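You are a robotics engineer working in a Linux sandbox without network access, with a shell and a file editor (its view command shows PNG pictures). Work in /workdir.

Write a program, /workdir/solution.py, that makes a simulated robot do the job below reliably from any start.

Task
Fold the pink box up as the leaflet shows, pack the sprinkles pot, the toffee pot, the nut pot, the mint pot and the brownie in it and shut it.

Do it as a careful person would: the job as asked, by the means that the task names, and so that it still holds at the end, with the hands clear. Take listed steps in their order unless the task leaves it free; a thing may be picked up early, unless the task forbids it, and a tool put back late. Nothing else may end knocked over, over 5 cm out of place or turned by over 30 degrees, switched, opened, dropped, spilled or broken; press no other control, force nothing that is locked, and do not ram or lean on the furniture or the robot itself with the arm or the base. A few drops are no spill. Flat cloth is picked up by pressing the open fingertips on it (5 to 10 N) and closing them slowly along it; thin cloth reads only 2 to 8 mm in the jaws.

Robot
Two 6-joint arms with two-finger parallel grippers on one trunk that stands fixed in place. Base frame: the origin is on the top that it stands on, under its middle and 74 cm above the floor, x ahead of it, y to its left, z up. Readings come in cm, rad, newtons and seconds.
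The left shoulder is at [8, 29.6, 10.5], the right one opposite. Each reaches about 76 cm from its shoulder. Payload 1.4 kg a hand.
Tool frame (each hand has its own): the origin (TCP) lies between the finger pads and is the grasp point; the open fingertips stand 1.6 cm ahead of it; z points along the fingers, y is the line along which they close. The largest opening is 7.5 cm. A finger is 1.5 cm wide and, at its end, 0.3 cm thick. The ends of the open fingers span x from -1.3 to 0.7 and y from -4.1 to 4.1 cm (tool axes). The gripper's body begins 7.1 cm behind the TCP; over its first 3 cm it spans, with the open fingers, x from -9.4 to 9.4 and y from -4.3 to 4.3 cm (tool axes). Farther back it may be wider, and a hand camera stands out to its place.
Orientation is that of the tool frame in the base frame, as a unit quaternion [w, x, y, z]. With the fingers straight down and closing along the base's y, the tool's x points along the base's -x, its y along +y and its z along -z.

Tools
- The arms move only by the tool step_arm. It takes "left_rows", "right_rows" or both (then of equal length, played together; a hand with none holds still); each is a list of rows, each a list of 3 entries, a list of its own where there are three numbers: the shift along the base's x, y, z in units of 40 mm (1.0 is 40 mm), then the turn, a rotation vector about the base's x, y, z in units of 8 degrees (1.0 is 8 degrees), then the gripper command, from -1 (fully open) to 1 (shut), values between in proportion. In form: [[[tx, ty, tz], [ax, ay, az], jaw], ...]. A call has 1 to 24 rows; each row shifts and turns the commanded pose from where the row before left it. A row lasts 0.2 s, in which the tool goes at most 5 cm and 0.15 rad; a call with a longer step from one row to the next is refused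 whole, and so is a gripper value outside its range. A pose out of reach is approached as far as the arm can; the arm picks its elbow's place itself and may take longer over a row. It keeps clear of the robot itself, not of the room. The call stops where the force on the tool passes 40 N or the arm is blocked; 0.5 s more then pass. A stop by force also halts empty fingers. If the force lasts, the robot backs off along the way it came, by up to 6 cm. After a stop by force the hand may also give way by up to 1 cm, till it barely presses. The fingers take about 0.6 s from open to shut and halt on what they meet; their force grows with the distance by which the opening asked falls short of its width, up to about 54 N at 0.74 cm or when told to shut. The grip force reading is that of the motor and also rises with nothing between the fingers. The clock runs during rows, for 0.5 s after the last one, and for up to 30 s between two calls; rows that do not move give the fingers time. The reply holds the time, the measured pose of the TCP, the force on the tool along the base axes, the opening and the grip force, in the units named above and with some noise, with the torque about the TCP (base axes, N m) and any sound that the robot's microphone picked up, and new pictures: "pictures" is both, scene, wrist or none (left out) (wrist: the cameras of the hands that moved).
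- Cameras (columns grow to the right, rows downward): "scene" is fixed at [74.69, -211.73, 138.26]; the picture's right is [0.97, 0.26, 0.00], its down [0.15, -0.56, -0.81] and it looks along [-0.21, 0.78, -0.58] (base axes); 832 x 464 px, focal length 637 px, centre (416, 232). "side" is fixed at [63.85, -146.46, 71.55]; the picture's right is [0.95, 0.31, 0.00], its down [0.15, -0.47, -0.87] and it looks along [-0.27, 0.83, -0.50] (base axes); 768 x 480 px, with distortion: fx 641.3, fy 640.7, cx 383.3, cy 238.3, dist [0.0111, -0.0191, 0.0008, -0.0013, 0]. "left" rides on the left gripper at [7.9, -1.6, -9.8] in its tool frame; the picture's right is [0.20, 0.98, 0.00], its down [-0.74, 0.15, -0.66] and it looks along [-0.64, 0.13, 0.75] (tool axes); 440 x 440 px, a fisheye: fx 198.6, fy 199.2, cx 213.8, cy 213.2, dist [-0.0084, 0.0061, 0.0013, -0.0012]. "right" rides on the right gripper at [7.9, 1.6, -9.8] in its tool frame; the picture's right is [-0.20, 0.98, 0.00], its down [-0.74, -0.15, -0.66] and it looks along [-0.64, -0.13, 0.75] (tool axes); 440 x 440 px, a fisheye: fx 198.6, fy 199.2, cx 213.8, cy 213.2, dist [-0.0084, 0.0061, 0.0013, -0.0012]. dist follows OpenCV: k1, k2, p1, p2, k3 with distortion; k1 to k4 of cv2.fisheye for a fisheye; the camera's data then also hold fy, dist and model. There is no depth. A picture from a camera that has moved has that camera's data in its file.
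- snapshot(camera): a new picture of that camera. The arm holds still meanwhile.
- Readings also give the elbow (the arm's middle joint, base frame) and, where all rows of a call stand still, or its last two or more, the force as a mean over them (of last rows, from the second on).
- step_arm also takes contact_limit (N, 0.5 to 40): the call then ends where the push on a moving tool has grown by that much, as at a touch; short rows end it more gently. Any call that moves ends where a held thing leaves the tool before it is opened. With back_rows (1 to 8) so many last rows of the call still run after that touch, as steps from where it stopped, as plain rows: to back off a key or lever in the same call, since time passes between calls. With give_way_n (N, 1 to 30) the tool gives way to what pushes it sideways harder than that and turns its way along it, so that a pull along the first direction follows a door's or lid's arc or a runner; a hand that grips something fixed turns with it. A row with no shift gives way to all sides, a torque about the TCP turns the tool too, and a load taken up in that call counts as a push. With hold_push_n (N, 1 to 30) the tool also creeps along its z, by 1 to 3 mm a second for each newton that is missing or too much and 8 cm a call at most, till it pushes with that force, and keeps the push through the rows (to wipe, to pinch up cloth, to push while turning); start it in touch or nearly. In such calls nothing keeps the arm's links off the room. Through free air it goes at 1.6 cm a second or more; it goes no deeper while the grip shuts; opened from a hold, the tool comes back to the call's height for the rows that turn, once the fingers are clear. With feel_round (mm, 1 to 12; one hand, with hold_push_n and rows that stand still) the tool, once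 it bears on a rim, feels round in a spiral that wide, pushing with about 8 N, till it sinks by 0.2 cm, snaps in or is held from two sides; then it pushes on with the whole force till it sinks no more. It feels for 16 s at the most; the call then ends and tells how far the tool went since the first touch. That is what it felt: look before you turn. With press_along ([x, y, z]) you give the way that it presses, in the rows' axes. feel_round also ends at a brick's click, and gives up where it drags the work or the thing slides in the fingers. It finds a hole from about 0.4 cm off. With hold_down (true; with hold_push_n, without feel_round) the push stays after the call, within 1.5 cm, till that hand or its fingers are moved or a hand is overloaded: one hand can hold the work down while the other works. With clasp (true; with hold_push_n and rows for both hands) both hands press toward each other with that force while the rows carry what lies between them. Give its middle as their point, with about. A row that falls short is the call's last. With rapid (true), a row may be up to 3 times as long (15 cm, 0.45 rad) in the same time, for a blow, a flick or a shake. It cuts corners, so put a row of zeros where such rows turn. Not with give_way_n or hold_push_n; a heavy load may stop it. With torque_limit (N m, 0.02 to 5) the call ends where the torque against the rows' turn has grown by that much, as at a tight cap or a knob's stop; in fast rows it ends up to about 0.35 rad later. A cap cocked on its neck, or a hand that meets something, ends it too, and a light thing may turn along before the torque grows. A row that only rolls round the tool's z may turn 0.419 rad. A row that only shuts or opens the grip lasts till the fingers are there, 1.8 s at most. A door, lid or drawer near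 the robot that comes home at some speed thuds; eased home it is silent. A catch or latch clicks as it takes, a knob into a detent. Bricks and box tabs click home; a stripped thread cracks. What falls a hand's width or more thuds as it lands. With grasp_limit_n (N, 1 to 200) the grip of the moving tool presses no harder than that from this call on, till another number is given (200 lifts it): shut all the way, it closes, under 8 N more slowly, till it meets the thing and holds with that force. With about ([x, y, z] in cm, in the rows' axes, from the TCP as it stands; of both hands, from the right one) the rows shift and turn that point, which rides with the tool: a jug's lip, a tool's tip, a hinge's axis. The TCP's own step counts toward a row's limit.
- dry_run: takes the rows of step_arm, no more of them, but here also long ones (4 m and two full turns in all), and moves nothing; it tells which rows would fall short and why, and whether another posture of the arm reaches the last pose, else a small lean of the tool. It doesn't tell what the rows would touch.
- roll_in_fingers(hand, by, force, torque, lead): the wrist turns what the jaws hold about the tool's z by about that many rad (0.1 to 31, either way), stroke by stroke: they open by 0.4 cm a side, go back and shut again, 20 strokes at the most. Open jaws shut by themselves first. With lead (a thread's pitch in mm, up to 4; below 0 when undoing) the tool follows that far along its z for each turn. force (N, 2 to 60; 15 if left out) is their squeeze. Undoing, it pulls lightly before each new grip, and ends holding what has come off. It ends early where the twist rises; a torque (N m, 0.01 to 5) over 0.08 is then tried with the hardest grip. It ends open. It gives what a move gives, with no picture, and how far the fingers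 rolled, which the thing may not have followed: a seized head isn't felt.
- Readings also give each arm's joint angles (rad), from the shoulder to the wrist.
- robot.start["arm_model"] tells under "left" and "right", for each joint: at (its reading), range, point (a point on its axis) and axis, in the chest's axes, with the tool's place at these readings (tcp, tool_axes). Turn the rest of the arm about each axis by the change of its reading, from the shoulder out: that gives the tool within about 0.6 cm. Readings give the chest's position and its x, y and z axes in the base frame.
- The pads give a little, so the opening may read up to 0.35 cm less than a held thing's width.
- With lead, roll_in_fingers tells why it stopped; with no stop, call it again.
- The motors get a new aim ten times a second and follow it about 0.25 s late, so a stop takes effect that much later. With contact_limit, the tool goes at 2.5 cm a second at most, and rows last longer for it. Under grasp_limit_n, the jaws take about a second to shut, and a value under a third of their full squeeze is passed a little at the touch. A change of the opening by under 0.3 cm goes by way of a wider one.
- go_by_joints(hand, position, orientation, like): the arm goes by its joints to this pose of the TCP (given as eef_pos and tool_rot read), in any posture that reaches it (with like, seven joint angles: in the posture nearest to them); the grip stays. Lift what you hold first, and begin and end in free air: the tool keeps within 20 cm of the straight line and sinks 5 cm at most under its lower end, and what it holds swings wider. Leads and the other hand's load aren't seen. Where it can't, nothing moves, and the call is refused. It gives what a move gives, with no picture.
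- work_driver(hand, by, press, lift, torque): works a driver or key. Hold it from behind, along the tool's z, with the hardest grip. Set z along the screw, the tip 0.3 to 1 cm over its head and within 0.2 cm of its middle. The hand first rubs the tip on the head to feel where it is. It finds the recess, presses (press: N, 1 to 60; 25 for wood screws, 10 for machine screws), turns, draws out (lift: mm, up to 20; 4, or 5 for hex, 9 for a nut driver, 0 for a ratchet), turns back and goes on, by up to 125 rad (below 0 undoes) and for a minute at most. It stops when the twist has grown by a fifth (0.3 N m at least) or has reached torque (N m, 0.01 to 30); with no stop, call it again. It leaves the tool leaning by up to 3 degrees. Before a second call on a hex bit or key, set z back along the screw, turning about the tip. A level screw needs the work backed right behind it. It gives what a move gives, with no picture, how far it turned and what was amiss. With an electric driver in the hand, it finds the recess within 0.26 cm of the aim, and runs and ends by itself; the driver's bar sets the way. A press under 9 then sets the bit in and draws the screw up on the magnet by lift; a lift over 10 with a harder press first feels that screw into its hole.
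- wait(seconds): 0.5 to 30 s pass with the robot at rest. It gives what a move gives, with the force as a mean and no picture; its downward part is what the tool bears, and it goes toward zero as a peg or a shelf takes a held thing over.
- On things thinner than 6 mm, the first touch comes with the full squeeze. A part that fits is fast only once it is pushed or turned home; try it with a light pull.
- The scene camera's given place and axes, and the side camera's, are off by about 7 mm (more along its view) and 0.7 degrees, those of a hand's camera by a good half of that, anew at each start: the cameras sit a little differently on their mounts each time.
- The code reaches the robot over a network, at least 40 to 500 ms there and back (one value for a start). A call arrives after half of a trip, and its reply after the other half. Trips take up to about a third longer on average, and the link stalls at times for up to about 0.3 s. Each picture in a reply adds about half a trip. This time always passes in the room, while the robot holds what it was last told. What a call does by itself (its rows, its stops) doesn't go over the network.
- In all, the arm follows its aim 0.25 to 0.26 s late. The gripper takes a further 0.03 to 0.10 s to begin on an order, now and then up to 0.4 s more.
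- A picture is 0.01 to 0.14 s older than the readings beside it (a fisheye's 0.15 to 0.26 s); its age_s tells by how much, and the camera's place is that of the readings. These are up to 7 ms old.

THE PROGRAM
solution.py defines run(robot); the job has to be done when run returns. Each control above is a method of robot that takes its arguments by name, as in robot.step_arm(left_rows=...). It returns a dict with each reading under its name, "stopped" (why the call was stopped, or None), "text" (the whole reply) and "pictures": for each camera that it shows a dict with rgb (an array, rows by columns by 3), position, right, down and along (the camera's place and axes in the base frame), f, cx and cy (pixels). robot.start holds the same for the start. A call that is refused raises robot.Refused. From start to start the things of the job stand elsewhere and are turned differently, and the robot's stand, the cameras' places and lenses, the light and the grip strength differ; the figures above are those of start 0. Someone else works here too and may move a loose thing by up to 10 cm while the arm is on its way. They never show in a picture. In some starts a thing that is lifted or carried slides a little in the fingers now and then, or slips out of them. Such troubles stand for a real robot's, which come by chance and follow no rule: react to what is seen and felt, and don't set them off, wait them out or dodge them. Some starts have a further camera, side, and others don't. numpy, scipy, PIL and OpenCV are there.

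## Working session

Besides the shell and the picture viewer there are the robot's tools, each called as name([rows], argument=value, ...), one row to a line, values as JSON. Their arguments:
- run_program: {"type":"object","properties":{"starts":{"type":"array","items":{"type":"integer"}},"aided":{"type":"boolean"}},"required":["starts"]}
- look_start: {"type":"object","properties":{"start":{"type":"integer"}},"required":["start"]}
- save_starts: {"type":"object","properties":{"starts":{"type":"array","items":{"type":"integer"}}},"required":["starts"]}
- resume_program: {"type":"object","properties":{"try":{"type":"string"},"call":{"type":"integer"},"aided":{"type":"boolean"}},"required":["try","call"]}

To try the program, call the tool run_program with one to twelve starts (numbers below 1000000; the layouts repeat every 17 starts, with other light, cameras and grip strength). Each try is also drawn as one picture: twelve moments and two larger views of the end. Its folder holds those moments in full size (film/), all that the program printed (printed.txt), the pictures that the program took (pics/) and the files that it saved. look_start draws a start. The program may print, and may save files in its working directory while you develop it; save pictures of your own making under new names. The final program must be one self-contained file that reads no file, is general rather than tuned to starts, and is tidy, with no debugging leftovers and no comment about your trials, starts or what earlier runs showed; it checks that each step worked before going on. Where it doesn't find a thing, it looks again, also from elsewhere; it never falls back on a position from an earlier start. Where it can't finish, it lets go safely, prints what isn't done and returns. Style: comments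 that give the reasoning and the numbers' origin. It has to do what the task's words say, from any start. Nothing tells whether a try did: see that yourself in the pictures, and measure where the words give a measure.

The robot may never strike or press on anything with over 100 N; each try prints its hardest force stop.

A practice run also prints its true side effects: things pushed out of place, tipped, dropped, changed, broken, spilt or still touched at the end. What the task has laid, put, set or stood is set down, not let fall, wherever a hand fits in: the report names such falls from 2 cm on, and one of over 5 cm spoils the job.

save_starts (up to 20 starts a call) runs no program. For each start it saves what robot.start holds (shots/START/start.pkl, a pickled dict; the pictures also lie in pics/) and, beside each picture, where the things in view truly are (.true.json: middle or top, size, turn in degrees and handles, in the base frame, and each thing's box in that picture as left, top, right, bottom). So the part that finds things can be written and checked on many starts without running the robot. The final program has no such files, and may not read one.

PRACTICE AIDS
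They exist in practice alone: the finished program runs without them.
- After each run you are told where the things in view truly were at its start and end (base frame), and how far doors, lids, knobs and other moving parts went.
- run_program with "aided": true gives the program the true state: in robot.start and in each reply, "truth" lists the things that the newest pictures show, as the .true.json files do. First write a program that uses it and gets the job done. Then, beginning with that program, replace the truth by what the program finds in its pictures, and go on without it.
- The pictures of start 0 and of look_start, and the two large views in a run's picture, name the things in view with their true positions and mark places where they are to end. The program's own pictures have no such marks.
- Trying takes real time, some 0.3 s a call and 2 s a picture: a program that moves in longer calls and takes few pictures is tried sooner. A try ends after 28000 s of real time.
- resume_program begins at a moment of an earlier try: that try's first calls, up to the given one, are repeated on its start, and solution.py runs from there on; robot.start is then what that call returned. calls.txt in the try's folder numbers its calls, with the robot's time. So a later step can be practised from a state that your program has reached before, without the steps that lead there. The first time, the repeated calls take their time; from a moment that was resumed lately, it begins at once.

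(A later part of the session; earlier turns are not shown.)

```bash
cd /workdir; cat src/40_lid.py src/50_job.py; cat dev/mock.py
```

```text
# ---------------------------------------------------------------- the lid
FAR = place(78, -11, 48)


def tilt_back(box, degrees):
    """Steps that stand the tray up on its back wall by so much, and put it down again."""
    # With the crease off the table only the lid's end bears on it, and the pads can hold the small torque.
    up = [tipped(box, 9.15, -a) for a in np.linspace(0, degrees, 10)]
    up = [(c + min(1.2, 0.4 * k) * Z, B) for k, (c, B) in enumerate(up)]
    return [up[1:], up[-2::-1]]


def fold_edge(h, name):
    """Clamp a wing or the flap while the lid stands off the table, take the lid down and fold it over."""
    at, axis = axis_of(name); out = np.cross(Z, axis); flat = dict(back=0, lid=0)
    first, tops = (max(40, h.angles['back'] + h.angles['lid'] + 20), (124,)) if name == 'flap' else (32, (140, 130, 120))
    def pose(grip, a): return h.on('lid', *astride(name, *grip, a, a, CARD), **flat)
    def path(top, *grip):
        crease = at + grip[0] * axis
        lift = h.on('lid', crease, np.eye(3))[0] - h.at(crease)
        q, Q = pose(grip, first); normal = h.dir(rot(axis, first) @ Z)
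        edge = h.on(name, crease + WIDTH[name[:4]] * out - CARD / 2 * Z, Q)[0]
        start = q + lift; start = start + normal * ((edge - start) @ normal - 0.6 + gap / 2) + 0.3 * Q[:, 2]
        return [(start - 4 * Q[:, 2], Q), (start, Q), (q + lift, Q)] + [pose(grip, a) for a in np.linspace(first + 25, top, 8)]
    gap = 4.5; spots = (0, 3, -3) if name == 'flap' else (24 * axis[1], 22 * axis[1], 26 * axis[1])
    grips = [(top, along, pitch, cam) for top in tops for along in spots for pitch in (0, 15, -15, 25, -25, 33, -33, 40, -40) for cam in (1, -1)]
    others = h.card([n for n in ('flap', 'wingL', 'wingR') if n != name], **flat)
    grip = grips[best(h, [path(*g) for g in grips], others)]; top = grip[0]; print('plan', grip)
    before, start, shut, *way = path(*grip)
    h.travel(*before, gap, over=9, grasp_limit_n=200); h.settle(before[0] + before[1][:, 2], before[1], within=0.2)
    h.go(*start, speed=1.5, trimmed=True)
    h.move([((start[0] + shut[0]) / 2, start[1], 2.2), (*shut, 0)], speed=0.5, rest=2, grasp_limit_n=40, trimmed=True)
    h.move([(*w, 0) for w in way], turn=6, trimmed=True); PEEK(h)
    h.move([(*w, 0) for w in way[-2:0:-1]], turn=6, trimmed=True)
    h.go(None, None, 3, grasp_limit_n=200, trimmed=True); h.withdraw(6, 4)


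# ---------------------------------------------------------------- packing
# The brownie stands in the middle, corners toward the walls; round it each pot is over 1 cm from it and from the wings' and the flap's way.
SEATS = {'brownie': ((0, 0.7),), 'pot': ((3.9, -4.0), (-3.9, -4.0), (3.9, 5.2), (-3.9, 5.2))}


def in_box(h, thing):
    c, B = h.box(); return (B.T @ (thing.p - c))[:2]


def seated(h, thing):
    return min(np.linalg.norm(in_box(h, thing) - seat) for seat in SEATS[thing.kind]) < 2.3


def out_of_the_way(h, thing):
    """The flap swings in to y = -7.3 and the wings to x = 7.6; a pot is 2.3 cm in radius."""
    x, y = in_box(h, thing); return seated(h, thing) and abs(x) < 5.1 and y > -4.8


def take_stock(h):
    """Where the five things are: in the box, or else on the table."""
    views = look(h, 0, 12); things = spot(h, views, h.at(0, 0, 0), 9, KIT); print('   stock', [(t.kind, in_box(h, t), round(t.score, 2)) for t in things])
    return things if len(things) == 5 else survey(h, views)[0]


def pack(h, things, fine):
    """Set the things on their seats, till a look into the box shows all of them fine there."""
    def seat():
        free = [h.at(x, y, 0) for x, y in SEATS[thing.kind]]
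        # The seat with the most room round it; of free ones, the first.
        goal = max(free, key=lambda p: min([6.5] + [np.linalg.norm(p - o.p) for o in things if o is not thing and o.kind == 'pot']))
        return goal, bearing(h.dir(1, 1, 0)) if thing.kind == 'brownie' else None
    for _ in range(5):
        for thing in sorted((t for t in things if not fine(h, t)), key=lambda t: (t.kind == 'pot', np.linalg.norm(in_box(h, t)))):
            if not attempt(h, move_thing, thing, things, seat, 9.5): break
        things = take_stock(h)
        if all(fine(h, t) for t in things): return things
    raise GiveUp('the things cannot all be packed')


# ---------------------------------------------------------------- shutting the lid
CLOSE = place(47.3, -3.5, 33)


def behind_lid(g, up, off=0.0):
    """The shut fingers against the outside of the lid, which stands at this angle to the table. At first its end rests on their back."""
    lid = max(min(10, (up - 18) / 3), up - 90)
    reach, pitch = np.interp(up, (12, 30, 90, 120, 170), (14.8, 14.2, 10, 9, 9.5)), np.interp(up, (30, 55, 130, 170), (33, 22, 22, 38))
    point, A = g.on('lid', (np.interp(up, (30, 90), (-5.5, -3)), 14.28 + reach, -off), np.eye(3), back=up - lid, lid=lid)
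    ahead = rot(Z, np.interp(up, (50, 120), (-20, -8))) @ outward(point)
    R = frame(rot(np.cross(Z, ahead), pitch) @ ahead, -Z) @ rot(Z, 90)
    rim = (FINGERS - TIP * Z) @ R.T @ A
    return point - rim[rim[:, 1] + reach < 17.3, 2].max() * A[:, 2] - TIP * R[:, 2], R, 0


def astride_front(h, depth, gap, lean):
    """The jaws astride the front wall, the inner finger's tip so far below its top; with a gap to spare, they stand evenly round it."""
    t = math.radians(lean); spare = max(0, gap * math.cos(t) - 0.97 - depth * math.tan(t))
    return across(h, -8.33 + depth * math.tan(t) + spare / 2, 5.45 - depth, gap, lean, pitch=24)


def shut(h):
    g = h.other; call_helper(g, h, 3, 12); start = g.angles['back'] + g.angles['lid']
    p, R, _ = behind_lid(g, start, 0.5); g.travel(p - 4 * R[:, 2], R, 0, grasp_limit_n=200)
    h.study([glance(h, -2, -11, 11, 60)], (0.5, 1))
    q, Q, gap = astride_front(h, 2.2, 3.2, 0); h.travel(q + 5 * Z, Q, gap, grasp_limit_n=200); h.descend(q, Q, (3.2, 1.5, 0))
    h.go(None, None, 0, rest=2, grasp_limit_n=35, trimmed=True); PEEK(h)
    q, Q = h.pose(); c, B = h.box(); h.put((c + B[:, 1] * ((q - c) @ B[:, 1] + 8.81), B))
    g.read(h.reply); g.settle(p - 3 * R[:, 2], R, within=0.2); g.go(p, R, speed=1.2, trimmed=True)
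    g.move([behind_lid(g, up) for up in (*np.linspace(start, 40, 5), *range(50, 111, 10), 118)], speed=1.2, turn=4, trimmed=True); PEEK(h)
    h.read(g.reply); h.go(None, None, 1.5, grasp_limit_n=200, trimmed=True)
    h.track([astride_front(h, *w) for w in ((1.0, 1.5, 0), (0.7, 1.5, 12), (0.5, 1.5, 22), (0.5, 1.5, 26))], speed=0.6, turn=4); PEEK(h)
    g.read(h.reply); g.press([behind_lid(g, up) for up in (130, 140)], speed=1.2, turn=4)
    g.track([behind_lid(g, up) for up in (150, 155, 160, 165, 170, 173)], speed=0.6); PEEK(h)
    h.read(g.reply); h.withdraw(5, 2)
    g.track([behind_lid(g, up) for up in (177, 180, 183, 186)], speed=0.6); PEEK(h)
    p, R = g.pose(); g.go(p + 1.5 * Z, R, speed=0.3); g.go(p + 5 * Z, R, speed=1)
    g.draw_in()

# ---------------------------------------------------------------- the job
def get_clear(h):
    """Let go, and lift both hands off whatever they touch."""
    for hand in (h, h.other):
        hand.read(hand.reply)
        if lowest(*hand.pose()) < 9:
            hand.go(*hand.pose(), min(7.5, hand.opening + 1.3), rest=1, grasp_limit_n=200, may_stop=True)
            hand.withdraw(3, 7, may_stop=True)
    if np.linalg.norm((h.other.pose()[0] - SHOULDER)[:2]) > 32: h.other.draw_in()


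def attempt(h, step, *more, **options):
    """Whether a step ran to its end. If not, the hands are clear again."""
    try:
        step(h, *more, **options)
        return True
    except Stopped as why:
        print(f'FAILED {step.__name__} was stopped: {why}'); PEEK(h); get_clear(h)
        return False


def work(h, name, step, good, least, y, z=11.0, moved=(1.0, 2.0), **unsure):
    """Do a step (function and arguments) and look, till this crease rests at a good angle. Less than the least will not do."""
    for _ in range(3):
        if h.angles[name] > good: return
        attempt(h, *step); look(h, y, z, moved, **unsure)
    if h.angles[name] < least: raise GiveUp(f'the crease {name} rests at only {h.angles[name]:.0f} degrees')


def bring(h, goal, via=None, y=-2, **options):
    """Slide the box to this place."""
    for _ in range(4):
        if stands(h, goal): return
        attempt(h, carry, between(h.box(), via, 3) + between(via, goal) if via else between(h.box(), goal), **options); via = None
        look(h, y, 11.5, (1.5, 3), **{wall: (h.angles[wall],) for wall in ('sideL', 'sideR') if h.angles['inner'] < 45})
    if not stands(h, goal, 4): raise GiveUp('the box cannot be moved')


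def side_walls(h):
    look(h, -4, 9)
    # The ear that lies about 36 cm from the shoulder is the easier to reach; it is the handle that takes the blank to its place.
    def trouble(ear): return abs(np.linalg.norm((ear - SHOULDER)[:2]) - 36) + 2 * max(0, 13 - h.off_leaflet(ear))
    first = min((-1, 1), key=lambda side: trouble(h.at(side * 11, -12, 0)))
    for side in (first, -first):
        wall, ear = 'side' + 'LR'[side > 0], 'earF' + 'LR'[side > 0]
        for _ in range(8):
            if h.angles[wall] > 15: break
            if h.angles[ear] > 15:
                attempt(h, lift_side, side, h.box() if stands(h, WALLS) else WALLS)
                look(h, -4, 9, **{wall: (26, 10, 0), ear: (h.angles[ear],)})
            else:
                attempt(h, pinch_ear, side); unsure = {ear: (20, 5, 35)}
                if not locate(h, [glance(h, side * 6, -9, 9, over=6)], (1, 2), **unsure): look(h, -4, 9, **unsure)
        if h.angles[wall] < 15: raise GiveUp('a side wall cannot be lifted')
    for side, n in ((-1, 'L'), (1, 'R')):
        work(h, 'side' + n, (fold_side, side), 64, 58, -2, **{'side' + n: (80, 50, 25), 'earF' + n: (-2, 15), 'earB' + n: (-2,)})


def ears(h):
    names = {'ear' + 'FB'[end > 0] + 'LR'[side > 0]: (side, end) for end in (1, -1) for side in (-1, 1)}
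    def fold_ears(h):
        hold_down(h.other, h, 2, 28)
        for ear, (side, end) in names.items():
            for _ in range(2):
                if h.angles[ear] > 78: break
                fold_ear(h, side, end, 178); wall = 'side' + ear[-1]
                look(h, end * 2 - 4, **{ear: (95, 60, 30, 0), wall: (h.angles[wall],)})
        let_go(h.other)
    for _ in range(3):
        bring(h, EARS)
        if not attempt(h, fold_ears): look(h, -4, moved=(1.5, 3), **{ear: (h.angles[ear], 95, 50) for ear in names})
        if min(h.angles[ear] for ear in names) > 72: return
    raise GiveUp('an ear does not stay folded in')


def tilt_front(h):
    to = place(52, -2, 37)
    carry(h, between(h.box(), to, 3), [tipped(to, -9.15, a) for a in (10, 20, 30, 46)], [tipped(to, -9.15, a) for a in (30, 15, 0)], spots=(-5.5,), depth=3.5)


def roll(h):
    g = h.other; call_helper(g, h, 6, 8); hold = SideHold(g)
    h.study([glance(h, -2, -13, 13, 60, over=11)], (0.5, 1), sideR=(70,))
    square_side(h, -1)
    roll_front(h, hold)
    h.expect(1.5, front=90, top=85, inner=95, sideL=89, sideR=89, earFL=90, earFR=90)
    if not seat_tabs(h): raise Stopped('the tabs do not click home')
    g.withdraw(4, 5, 4); g.draw_in()
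    h.expect(0.3, front=89.5, top=89, inner=91, sideL=89.5, sideR=89.5, earFL=90, earFR=90)


def front_wall(h):
    work(h, 'front', (tilt_front,), 9, 6, -4, 11, (1.5, 4), sideL=(72,), sideR=(72,), front=(15, 0))
    bring(h, FRONT, y=-6); SAVE('roll', h, h.other)
    if not attempt(h, roll): raise GiveUp('the front wall cannot be rolled over')
    look(h, -2, moved=(1.5, 3))


def tilt_lid(h):
    via = place(68, -8, 45); way = between(h.box(), FAR) if stands(h, FAR, 6) else between(h.box(), via) + between(via, FAR)
    carry(h, way, *tilt_back(FAR, 67), spots=(-3, -1, -5), depth=3.3)


def lid_edges(h):
    bring(h, EARS)
    work(h, 'back', (tilt_lid,), 12, 9, 20, 15, (1.5, 3), back=(18, 30, 0), lid=(0,)); SAVE('far', h, h.other)
    # The flap is finished first, since the hand that flattens it would meet an upright wing.
    for names in (['flap'], ['wingL', 'wingR']):
        for name in names:
            if not stands(h, FAR, 4): bring(h, FAR, y=18)
            work(h, name, (fold_edge, name), 45, 40, 24, 14, **{name: (64, 30, 0)}, back=(15,), lid=(0,))
        for name in names:
            spots = ((0, 0), (3, 0), (-3, 0)) if name == 'flap' else ((0, 23), (0, 26))
            work(h, name, (flatten, name, spots, 8), 85, 78, 24, 14, **{name: (90, 70)}, back=(15,))


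def shut_lid(h):
    bring(h, CLOSE, place(74, -3, 42), 2, spots=(0.6,))
    things = take_stock(h)
    if not all(out_of_the_way(h, t) for t in things): pack(h, things, out_of_the_way)
    SAVE('close', h, h.other, things=[])
    attempt(h, shut)
    look(h, 0, 13, (1.5, 3), lid=(90, 50), back=(87,))
    if h.angles['back'] + h.angles['lid'] < 170: raise GiveUp('the lid does not stay shut')


def whole_job(h):
    things = park(h); SAVE('parked', h, h.other, things=things)
    side_walls(h); SAVE('sides', h, h.other)
    ears(h); SAVE('ears', h, h.other)
    front_wall(h); SAVE('tray', h, h.other)
    lid_edges(h); SAVE('edges', h, h.other)
    h.other.draw_in(15); look(h, 0, 12); pack(h, things, seated); SAVE('packed', h, h.other, things=[])
    shut_lid(h)
    print('DONE')
import sys,copy; sys.path.insert(0,'dev'); sys.path.insert(0,'.')
import numpy as np, cam
from scipy.spatial.transform import Rotation as Rot
import io,contextlib,solution
class Mock:
    mock=1
    class Refused(Exception): pass
    def __init__(s,n,box=None):
        s.start=cam.start(n); s.start['truth']=list(cam.truth(n).values()); s.r=dict(s.start); s.r['text']=''; s.r['stopped']=None
        if box:
            for t in s.start['truth']:
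                if t['name']=='pink box': t['centre']=[box[0],box[1],0.2]; t['yaw']=box[2]
    def step_arm(s,**kw):
        s.r=dict(s.r)
        for h in ('left','right'):
            for t,a,j in kw.get(h+'_rows') or []:
                assert np.linalg.norm(t)*4<=5 and np.linalg.norm(a)*8<=8.59,(t,a)
                s.r[h+'_eef_pos']=list(np.array(s.r[h+'_eef_pos'])+4*np.array(t))
                q=s.r[h+'_tool_rot']; q=(Rot.from_rotvec(np.radians(a)*8)*Rot.from_quat([q[1],q[2],q[3],q[0]])).as_quat()
                s.r[h+'_tool_rot']=[q[3],q[0],q[1],q[2]]; s.r[h+'_opening']=max(0.25,round((1-j)*3.75,2)); s.r[h+'_grip_force']=10
                if j==1 and kw.get('grasp_limit_n') in (8,12): s.r[h+'_opening']=4.7
        return s.r
    def snapshot(s,**kw): return s.r
    def wait(s,**kw): return s.r
def study(s,views,moved=None,**unsure):
    s.expect(**{n:g[0] for n,g in unsure.items()}); return [dict(hit=np.ones(300,bool),plain=np.ones(300,bool),score=300) for v in views]
solution.Hand.study=study; solution.Hand.learn_mount=lambda s,v:None
solution.MOCK=1
THINGS=[solution.Thing('pot' if n.endswith('pot') else n,np.array(t['centre']),t['yaw'],1) for n,t in cam.truth(int(sys.argv[1])).items() if n.endswith(' pot') or n=='brownie']
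LEAF={0:(34.5,22.8,-47),4:(26.3,21.4,-39),5:(28.2,24.9,-47),6:(40.1,24.2,-47),9:(42.2,17.2,-37),12:(38,23.5,-45),16:(33.8,21.4,-49),3:(38,23.5,-41)}
def fl(h,views):
    a,b,y=LEAF.get(int(sys.argv[1])%17,(36,22,-45)); h.leaflet=solution.table(a,b),solution.rot(solution.Z,y),21.3
solution.find_leaflet=fl; solution.bare=lambda h,v,p,t:p@solution.table(0,1)<17 or p@solution.table(1,0)<20
solution.spot=lambda h,views,c,half,most,**k:[t if half>20 or half==9 else copy.copy(t) for t in THINGS if np.abs(t.p[:2]-np.array(c)[:2]).max()<half+2*(half==9)]
solution.pink_places=lambda views,a,box,cm,deg:[(np.array([*T['centre'][:2],0]),solution.rot(solution.Z,T['yaw']))] if not a else [box]
T=cam.truth(int(sys.argv[1]))['pink box']
L0=solution.LOAD
def LOAD(robot,path):
    hands=L0(robot,path); r=robot.r
    for h in hands:
        r[h.name+'_eef_pos']=list(h.M@h.cmd[0]); q=Rot.from_matrix(h.M@h.cmd[1]@h.M).as_quat(); r[h.name+'_tool_rot']=[q[3],*q[:3]]
    for h in hands: h.read(r)
    THINGS[:]=solution.THINGS
    return hands
solution.LOAD=LOAD
C0=solution.carry
def carry(h,*a,**k):
    c,B=h.box(); C0(h,*a,**k); d,D=h.box()
    for t in THINGS:
        if np.abs(B.T@(t.p-c)).max()<9: t.p=d+D@B.T@(t.p-c)
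solution.carry=carry; solution.seat_tabs0=solution.seat_tabs
solution.seat_tabs=lambda h:solution.seat_tabs0(h) or True
f=io.StringIO()
try:
    with contextlib.redirect_stdout(f): solution.run(Mock(int(sys.argv[1]),list(map(float,sys.argv[2:])) or None))
finally:
    for l in f.getvalue().split('\n'):
        if '!!' in l or 'ABORT' in l or l.startswith(('plan','   room','FAILED','DONE','===')): print(l)
print('mock done')
```

```bash
cd /workdir; cat src/10_vision.py
```

```text
# ---------------------------------------------------------------- cameras
class Camera:
    """A picture with its lens; R (columns: right, down, along) and p place it."""
    def __init__(s, pic):
        s.rgb = pic['rgb']; s.pic = pic
        s.p = np.array(pic['position'], float)
        u, _, vt = np.linalg.svd(np.stack([pic['right'], pic['down'], pic['along']], 1).astype(float))
        s.R = u @ vt
        s.f = np.array([pic['f'], pic.get('fy', pic['f'])]); s.c = np.array([pic['cx'], pic['cy']])
        s.model = pic.get('model'); s.k = pic.get('dist')
    def lens(s, Q):
        x, y, z = Q[..., 0], Q[..., 1], Q[..., 2]
        if s.model == 'fisheye':
            r = np.hypot(x, y) + 1e-9; t = np.arctan2(r, z); k = s.k; t2 = np.minimum(t * t, 2.0)
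            g = t * (1 + t2 * (k[0] + t2 * (k[1] + t2 * (k[2] + t2 * k[3])))) / r
            a, b = x * g, y * g
        else:
            z = np.maximum(z, 1e-3); a, b = x / z, y / z
            if s.model == 'radial':
                k1, k2, p1, p2, k3 = s.k; r2 = np.minimum(a * a + b * b, 1.5); g = 1 + r2 * (k1 + r2 * (k2 + r2 * k3))
                a, b = a * g + 2 * p1 * a * b + p2 * (r2 + 2 * a * a), b * g + p1 * (r2 + 2 * b * b) + 2 * p2 * a * b
        return np.stack([a, b], -1) * s.f + s.c
    def project(s, P): return s.lens((np.asarray(P, float) - s.p) @ s.R)
    def local_rays(s, uv):
        want = (np.asarray(uv, float) - s.c) / s.f; ab = want.copy()
        for _ in range(6):
            if s.model == 'fisheye':
                t = np.linalg.norm(ab, axis=-1, keepdims=True) + 1e-9
                Q = np.concatenate([ab / t * np.sin(t), np.cos(t)], -1)
            else:
                Q = np.concatenate([ab, np.ones_like(ab[..., :1])], -1)
            ab += want - (s.lens(Q) - s.c) / s.f
        return Q / np.linalg.norm(Q, axis=-1, keepdims=True)
    def rays(s, uv): return s.local_rays(uv) @ s.R.T
    def on_plane(s, uv, z):
        d = s.rays(uv); return s.p + d * ((z - s.p[2]) / d[..., 2:3])
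def sample(img, uv):
    uv = np.asarray(uv, np.float32); sh = uv.shape[:-1]; uv = uv.reshape(-1, 2)
    n = len(uv); pad = -n % 256
    m = np.vstack([uv, np.zeros((pad, 2), np.float32)]).reshape(-1, 256, 2)
    out = cv2.remap(img, m[..., 0], m[..., 1], cv2.INTER_LINEAR, borderMode=cv2.BORDER_REPLICATE)
    return out.reshape(n + pad, -1)[:n].reshape(sh + img.shape[2:])
# ---------------------------------------------------------------- the blank
# Box frame: origin on the table under the middle of the base, +y toward the lid, z up.
CARD = 0.3
def make_panels():
    """name -> (parent, point on the crease, direction from the crease to the free edge, outline)."""
    def both(half): return half + [(-x, y) for x, y in half[::-1]]
    P = {'base': (None, None, None, both([(8.65, -9.15), (8.65, 9.15)])),
         'front': ('base', (0, -9.15), (0, -1), both([(8.65, -14.27), (8.65, -9.15)])),
         'top': ('front', (0, -14.27), (0, -1), both([(8.3, -14.94), (8.35, -14.27)])),
         'inner': ('top', (0, -14.94), (0, -1), both([(3.05, -19.8), (3.1, -20.1), (6.3, -20.1), (6.35, -19.8), (8.05, -19.8), (8.3, -14.94)])),
         'back': ('base', (0, 9.15), (0, 1), both([(8.65, 9.15), (8.65, 14.28)])),
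         'lid': ('back', (0, 14.28), (0, 1), both([(8.25, 14.28), (8.25, 31.6)])),
         'flap': ('lid', (0, 31.6), (0, 1), both([(7.75, 31.6), (7.0, 35.8)]))}
    for s, n in ((-1, 'L'), (1, 'R')):
        def m(points): return [(s * x, y) for x, y in points]
        P['side' + n] = ('base', (s * 8.65, 0), (s, 0), m([(8.65, -8.8), (13.8, -8.8), (13.8, 8.8), (8.65, 8.8)]))
        for e, w in ((-1, 'earF'), (1, 'earB')):
            P[w + n] = ('side' + n, (0, e * 8.8), (0, e), m([(9.05, e * 8.8), (13.6, e * 8.8), (13.6, e * 12.75), (12.65, e * 14.72), (9.05, e * 14.72)]))
        P['wing' + n] = ('lid', (s * 8.25, 0), (s, 0), m([(8.25, 14.85), (9.0, 15.0), (10.0, 15.65), (10.8, 16.5), (11.8, 18.0), (12.6, 19.6), (12.6, 29.3), (8.25, 31.0)]))
    return P
PANELS = make_panels()
NAMES = list(PANELS)
CREASES = NAMES[1:]
SLOTS = [[(s * 2.92, -8.73), (s * 6.53, -8.73), (s * 6.53, -8.28), (s * 2.92, -8.28)] for s in (-1, 1)]
GRID, CORNER = 20, np.array([-15.0, -21.0])
def make_map():
    ids = np.full((58 * GRID, 30 * GRID), -1, np.int16)
    for i, poly in [(i, PANELS[n][3]) for i, n in enumerate(NAMES)] + [(-1, q) for q in SLOTS]:
        cv2.fillPoly(ids, [np.round((np.array(poly) - CORNER) * GRID).astype(np.int32)], i)
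    return ids
ID_MAP = make_map()
def panel_at(xy):
    ij = np.round(np.clip((np.asarray(xy) - CORNER) * GRID, 0, np.array(ID_MAP.shape[::-1]) - 1)).astype(int)
    return ID_MAP[ij[..., 1], ij[..., 0]]
def make_edges(step=0.45):
    """Points along every outline: panel, place, outward normal, kind (0 cut, 1 crease, 2 slit)."""
    out = []
    for i, poly, hole in [(i, PANELS[n][3], False) for i, n in enumerate(NAMES)] + [(0, q, True) for q in SLOTS]:
        poly = np.array(poly, float); nxt = np.roll(poly, -1, 0)
        turn = np.sign(np.sum(poly[:, 0] * nxt[:, 1] - poly[:, 1] * nxt[:, 0])) * (-1 if hole else 1)
        for a, b in zip(poly, nxt):
            L = np.linalg.norm(b - a)
            if L < 0.4: continue
            n = turn * np.array([b[1] - a[1], a[0] - b[0]]) / L; k = max(1, int(L / step))
            for t in (np.arange(k) + 0.5) / k:
                q = a + (b - a) * t; j = panel_at(q + 0.1 * n)
                if j >= 0:
                    if PANELS[NAMES[j]][0] == NAMES[i] and 'top' not in (NAMES[i], NAMES[j]): out.append([i, *q, *n, 1])
                else: out.append([i, *q, *n, 0])
    out = np.array(out)
    return out[:, 0].astype(int), out[:, 1:3], out[:, 3:5], out[:, 5].astype(int)
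E_PANEL, E_XY, E_NORMAL, E_KIND = make_edges()
FACE_XY = np.mgrid[-14:15:1.0, -20:36:1.0].reshape(2, -1).T + 0.01
FACE_XY = FACE_XY[panel_at(FACE_XY) >= 0]
def card_points(angles, names=NAMES):
    """Points along the card's edges and all over its faces, in the box frame."""
    Rs, ts = placements(angles); k = np.r_[E_PANEL, panel_at(FACE_XY)]
    P = np.einsum('nij,nj->ni', Rs[k], np.column_stack([np.vstack([E_XY, FACE_XY]), np.full(len(k), CARD / 2)])) + ts[k]
    return P[np.isin(k, [NAMES.index(n) for n in names])]
def axis_of(name):
    _, at, out, _ = PANELS[name]
    return np.array([*at, CARD / 2]), np.array([out[1], -out[0], 0.0])
def placements(angles):
    """Rotation and shift of each panel (flat place -> box frame) for these crease angles in degrees."""
    Rs, ts = [np.eye(3)], [np.zeros(3)]
    for name in NAMES[1:]:
        k = NAMES.index(PANELS[name][0]); at, ax = axis_of(name); H = rot(ax, angles.get(name, 0.0))
        Rs.append(Rs[k] @ H); ts.append(Rs[k] @ (at - H @ at) + ts[k])
    return np.array(Rs), np.array(ts)
def first_hit(Rs, ts, eye, d):
    """Distance along the rays d to the nearest card face, and its panel (-1: none)."""
    o = np.einsum('kji,kj->ki', Rs, eye - ts); dl = np.einsum('kji,nj->kni', Rs, d)
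    dz = np.where(np.abs(dl[..., 2]) < 1e-6, 1e-6, dl[..., 2]); best = np.full(dz.shape, np.inf)
    for face in (0.0, CARD / 2, CARD):
        t = (face - o[:, 2:3]) / dz
        hit = (t > 0) & (panel_at(o[:, None, :2] + t[..., None] * dl[..., :2]) == np.arange(len(Rs))[:, None])
        best = np.where(hit, np.minimum(best, t), best)
    t = best.min(0)
    return t, np.where(np.isfinite(t), best.argmin(0), -1)
def descendants(name):
    out = [name]
    for n in NAMES:
        if PANELS[n][0] in out: out.append(n)
    return [NAMES.index(n) for n in out]
class View(Camera):
    def __init__(s, pic):
        super().__init__(pic)
        im = s.rgb.astype(np.float32); h, w = im.shape[:2]
        s.light = cv2.GaussianBlur(im.mean(2), (0, 0), 0.7)
        s.pink = cv2.GaussianBlur(im[..., 0] + im[..., 2] - 2 * im[..., 1], (0, 0), 0.8)
        # Colour ratios do not change with the light's strength.
        r, g, b = np.moveaxis(np.log(cv2.GaussianBlur(im, (0, 0), 1.2) + 6), 2, 0)
        s.rose, s.yellow = r + b - 2 * g, r + g - 2 * b
        s.open = np.zeros((h, w), np.uint8)
        if s.model == 'fisheye': cv2.circle(s.open, tuple(np.round(s.c).astype(int)), 214, 1, -1)
        else: s.open[:] = 1
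        s.open[:2] = s.open[-2:] = 0; s.open[:, :2] = s.open[:, -2:] = 0
        s.open = s.open.astype(np.float32)
    def block(s, polygons):
        for poly in polygons: cv2.fillPoly(s.open, [np.round(poly).astype(np.int32)], 0)
def edge_points(view, R, p, angles):
    """The model's edges as the camera (R, p in the box frame) would see them."""
    Rs, ts = placements(angles); Rk, tk = Rs[E_PANEL], ts[E_PANEL]
    eye = np.einsum('nji,nj->ni', Rk, p - tk); above = eye[:, 2] > CARD / 2
    # Where a cut along the flutes shows, the pink ends at the far face of the card; a cut across them is not pink.
    facing = (np.sum((eye[:, :2] - E_XY) * E_NORMAL, 1) > 0) & (E_KIND == 0) & (np.abs(E_NORMAL[:, 0]) < 0.7)
    flat = np.column_stack([E_XY, np.where(above ^ facing, CARD, 0.0)])
    P = np.einsum('nij,nj->ni', Rk, flat) + tk
    along = np.einsum('nij,nj->ni', Rk[:, :, :2], E_NORMAL[:, ::-1] * [-1, 1])
    mid = np.einsum('nij,nj->ni', Rk, np.column_stack([E_XY - 0.3 * E_NORMAL, np.full(len(P), CARD / 2)])) + tk
    uv = view.lens((P - p) @ R); tang = view.lens((P + 0.1 * along - p) @ R) - uv
    size = np.linalg.norm(tang, axis=1) + 1e-9
    n = tang[:, ::-1] * [-1, 1] / size[:, None]
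    n *= np.where(np.sum(n * (view.lens((mid - p) @ R) - uv), 1) > 0, -1, 1)[:, None]
    dist = np.linalg.norm(P - p, axis=1)
    seen = (sample(view.open, uv) > 0.99) & (((P - p) @ R)[:, 2] > 0.2 * dist) & (size > 0.12)
    k = np.flatnonzero(seen)
    near, who = first_hit(Rs, ts, p, view.local_rays(uv[k] - 1.0 * n[k]) @ R.T)
    far, behind = first_hit(Rs, ts, p, view.local_rays(uv[k] + 1.5 * n[k]) @ R.T)
    ok = (who == E_PANEL[k]) & ((E_KIND[k] == 1) | (far > dist[k] + 0.2))
    k, behind = k[ok], behind[ok]
    return dict(k=k, P=P[k], uv=uv[k], n=n[k], behind=behind, Rs=Rs, ts=ts, dist=dist[k])
def search(view, e, reach, fine):
    """Offset along each normal to the best edge in the picture, and its weight."""
    step = 0.5 if reach < 6 else 1.0; s = np.arange(-reach - 3, reach + 3 + 1e-6, step); m = int(round(3 / step))
    uv = e['uv'][:, None] + s[None, :, None] * e['n'][:, None]
    pink, light, free = sample(view.pink, uv), sample(view.light, uv), sample(view.open, uv)
    def at(a, d): d = int(round(d / step)); return a[:, m + d:a.shape[1] - m + d]
    free = np.minimum(at(free, -2), at(free, 2)) > 0.99
    inside = at(light, -2) + 8
    kind = E_KIND[e['k']]; cut = (kind == 0) & (e['behind'] < 0)
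    score = np.zeros_like(inside)
    score[cut] = ((at(pink, -1) - at(pink, 1)) / np.maximum(at(pink, -3), 15) * (at(pink, -2) / inside > 0.18) * (at(pink, 3) < 0.7 * at(pink, -3)))[cut] / 0.5
    if fine:
        both = (at(pink, -2) / inside > 0.18) & (at(pink, 2) / (at(light, 2) + 8) > 0.18)
        crease = kind == 1; over = (kind == 0) & ~cut
        score[crease] = ((at(light, -3) + at(light, 3) - 2 * at(light, 0)) / inside * both)[crease] / 0.12
        score[over] = (np.abs(at(light, -1) - at(light, 1)) / inside * both)[over] / 0.08
    score *= free; off = s[m:len(s) - m]
    i = np.argmax(np.minimum(score, 1.5) * (1 - 0.3 * (off / reach) ** 2) + 0.01 * score, 1); row = np.arange(len(i))
    i = np.clip(i, 1, len(off) - 2)
    for _ in range(3): i = np.clip(i + (score[row, i + 1] > score[row, i]) - (score[row, i - 1] > score[row, i]), 1, len(off) - 2)
    a, b, c = score[row, i - 1], score[row, i], score[row, i + 1]
    good = (b > 0.4) & (b >= a) & (b >= c)
    return off[i] + step * 0.5 * (a - c) / np.minimum(a - 2 * b + c, -1e-6) * good, np.where(good, np.minimum(b, 1), 0) * np.where(cut, 1, 0.6)
def fit_card(view, R, p, cov, angles, reaches):
    """Camera pose in the box frame and crease angles that lay the model on the picture; cov is their spread beforehand."""
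    angles = dict(angles); names = CREASES; x = np.zeros(6 + len(names)); prior = np.linalg.inv(cov)
    for reach in reaches:
        e = edge_points(view, R, p, angles)
        if len(e['k']) < 8: return None
        d, w = search(view, e, reach, reach < 6)
        Q = (e['P'] - p) @ R
        G = np.stack([np.sum((view.lens(Q + 0.01 * a) - e['uv']) * e['n'], 1) / 0.01 for a in np.eye(3)], 1) @ R.T
        cols = [np.cross(G, e['P'] - p), -G]
        for n in names:
            k = NAMES.index(n); at, ax = axis_of(n)
            move = np.cross(e['Rs'][k] @ ax, e['P'] - e['Rs'][k] @ at - e['ts'][k])
            cols.append((np.sum(G * move, 1) * np.isin(E_PANEL[e['k']], descendants(n)))[:, None])
        J = np.hstack(cols); dx = np.zeros(len(x)); noise = max(reach / 8, 0.5)
        for wide in (6, 3, 2, 1.5, 1.2, 1.2):
            W = w / (1 + ((d - J @ dx) / (noise * wide)) ** 2) ** 2 / (2 * noise) ** 2
            A = J.T @ (J * W[:, None]) + prior
            dx = np.linalg.solve(A, J.T @ (W * d) - prior @ x)
        x += dx; R = exp(dx[:3]) @ R; p = p + dx[3:6]
        for n, a in zip(names, dx[6:]): angles[n] = angles.get(n, 0.0) + math.degrees(a)
    res = d - J @ dx; hit = (w > 0) & (np.abs(res) < 1.2)
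    # An outline against the table nearly always shows; a crease or an edge against other card often does not.
    plain = (E_KIND[e['k']] == 0) & (e['behind'] < 0)
    score = np.where(plain, np.where(hit, 1.0, -1.0), np.where(hit, 0.6, -0.25)).sum()
    return dict(R=R, p=p, angles=angles, e=e, res=res, hit=hit, plain=plain, score=score, cov=np.linalg.inv(A), x=x)
def hand_outline(opening, view, tool_R, tool_p, grow=0.45):
    """Picture polygons that the hand itself covers."""
    out = []
    def px(P): return view.project(np.array(P, float) @ tool_R.T + tool_p)
    for s in (-1, 1):
        h = opening / 2; pts = []
        for z, x0, x1, t in ((1.6 + grow, -1.3, 0.7, 0.3), (-1, -2.8, 1.0, 1.2), (-4, -5, 1.4, 2.2), (-7, -6, 1.8, 3.2)):
            pts += [(x, s * y, z) for x in (x0 - grow, x1 + grow) for y in (h - grow, h + t + grow)]
        out.append(cv2.convexHull(px(pts).astype(np.float32))[:, 0])
    out.append(np.array([(110, 285), (335, 275), (335, 350), (300, 440), (170, 440), (110, 345)]) - [214, 213] + view.c)
    return out
APEX = np.array([0.6, 0.15, 1.6])
def find_apex(view, guess):
    """The topmost point of the dark finger near this pixel, or None if the ground behind it is dark too."""
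    k = 4; us, vs = np.meshgrid(np.arange(-22, 22, 1 / k), np.arange(-18, 26, 1 / k))
    patch = sample(view.light, np.stack([us, vs], -1) + guess)
    dark = np.percentile(patch[-10 * k:], 12); bright = np.percentile(patch[:8 * k], 40)
    if bright < 1.7 * dark + 10: return None
    n, label, stats, _ = cv2.connectedComponentsWithStats((patch < 0.6 * dark + 0.4 * bright).astype(np.uint8))
    if n < 2: return None
    rows, cols = np.nonzero(label == 1 + np.argmax(stats[1:, 4]))
    top = rows < rows.min() + 2 * k
    if rows.min() == 0 or np.ptp(cols[top]) > 7 * k or np.ptp(cols[rows < rows.min() + 8 * k]) > 13 * k: return None
    return guess + [us[0, 0] + cols[top].mean() / k, vs[0, 0] + rows.min() / k]
```

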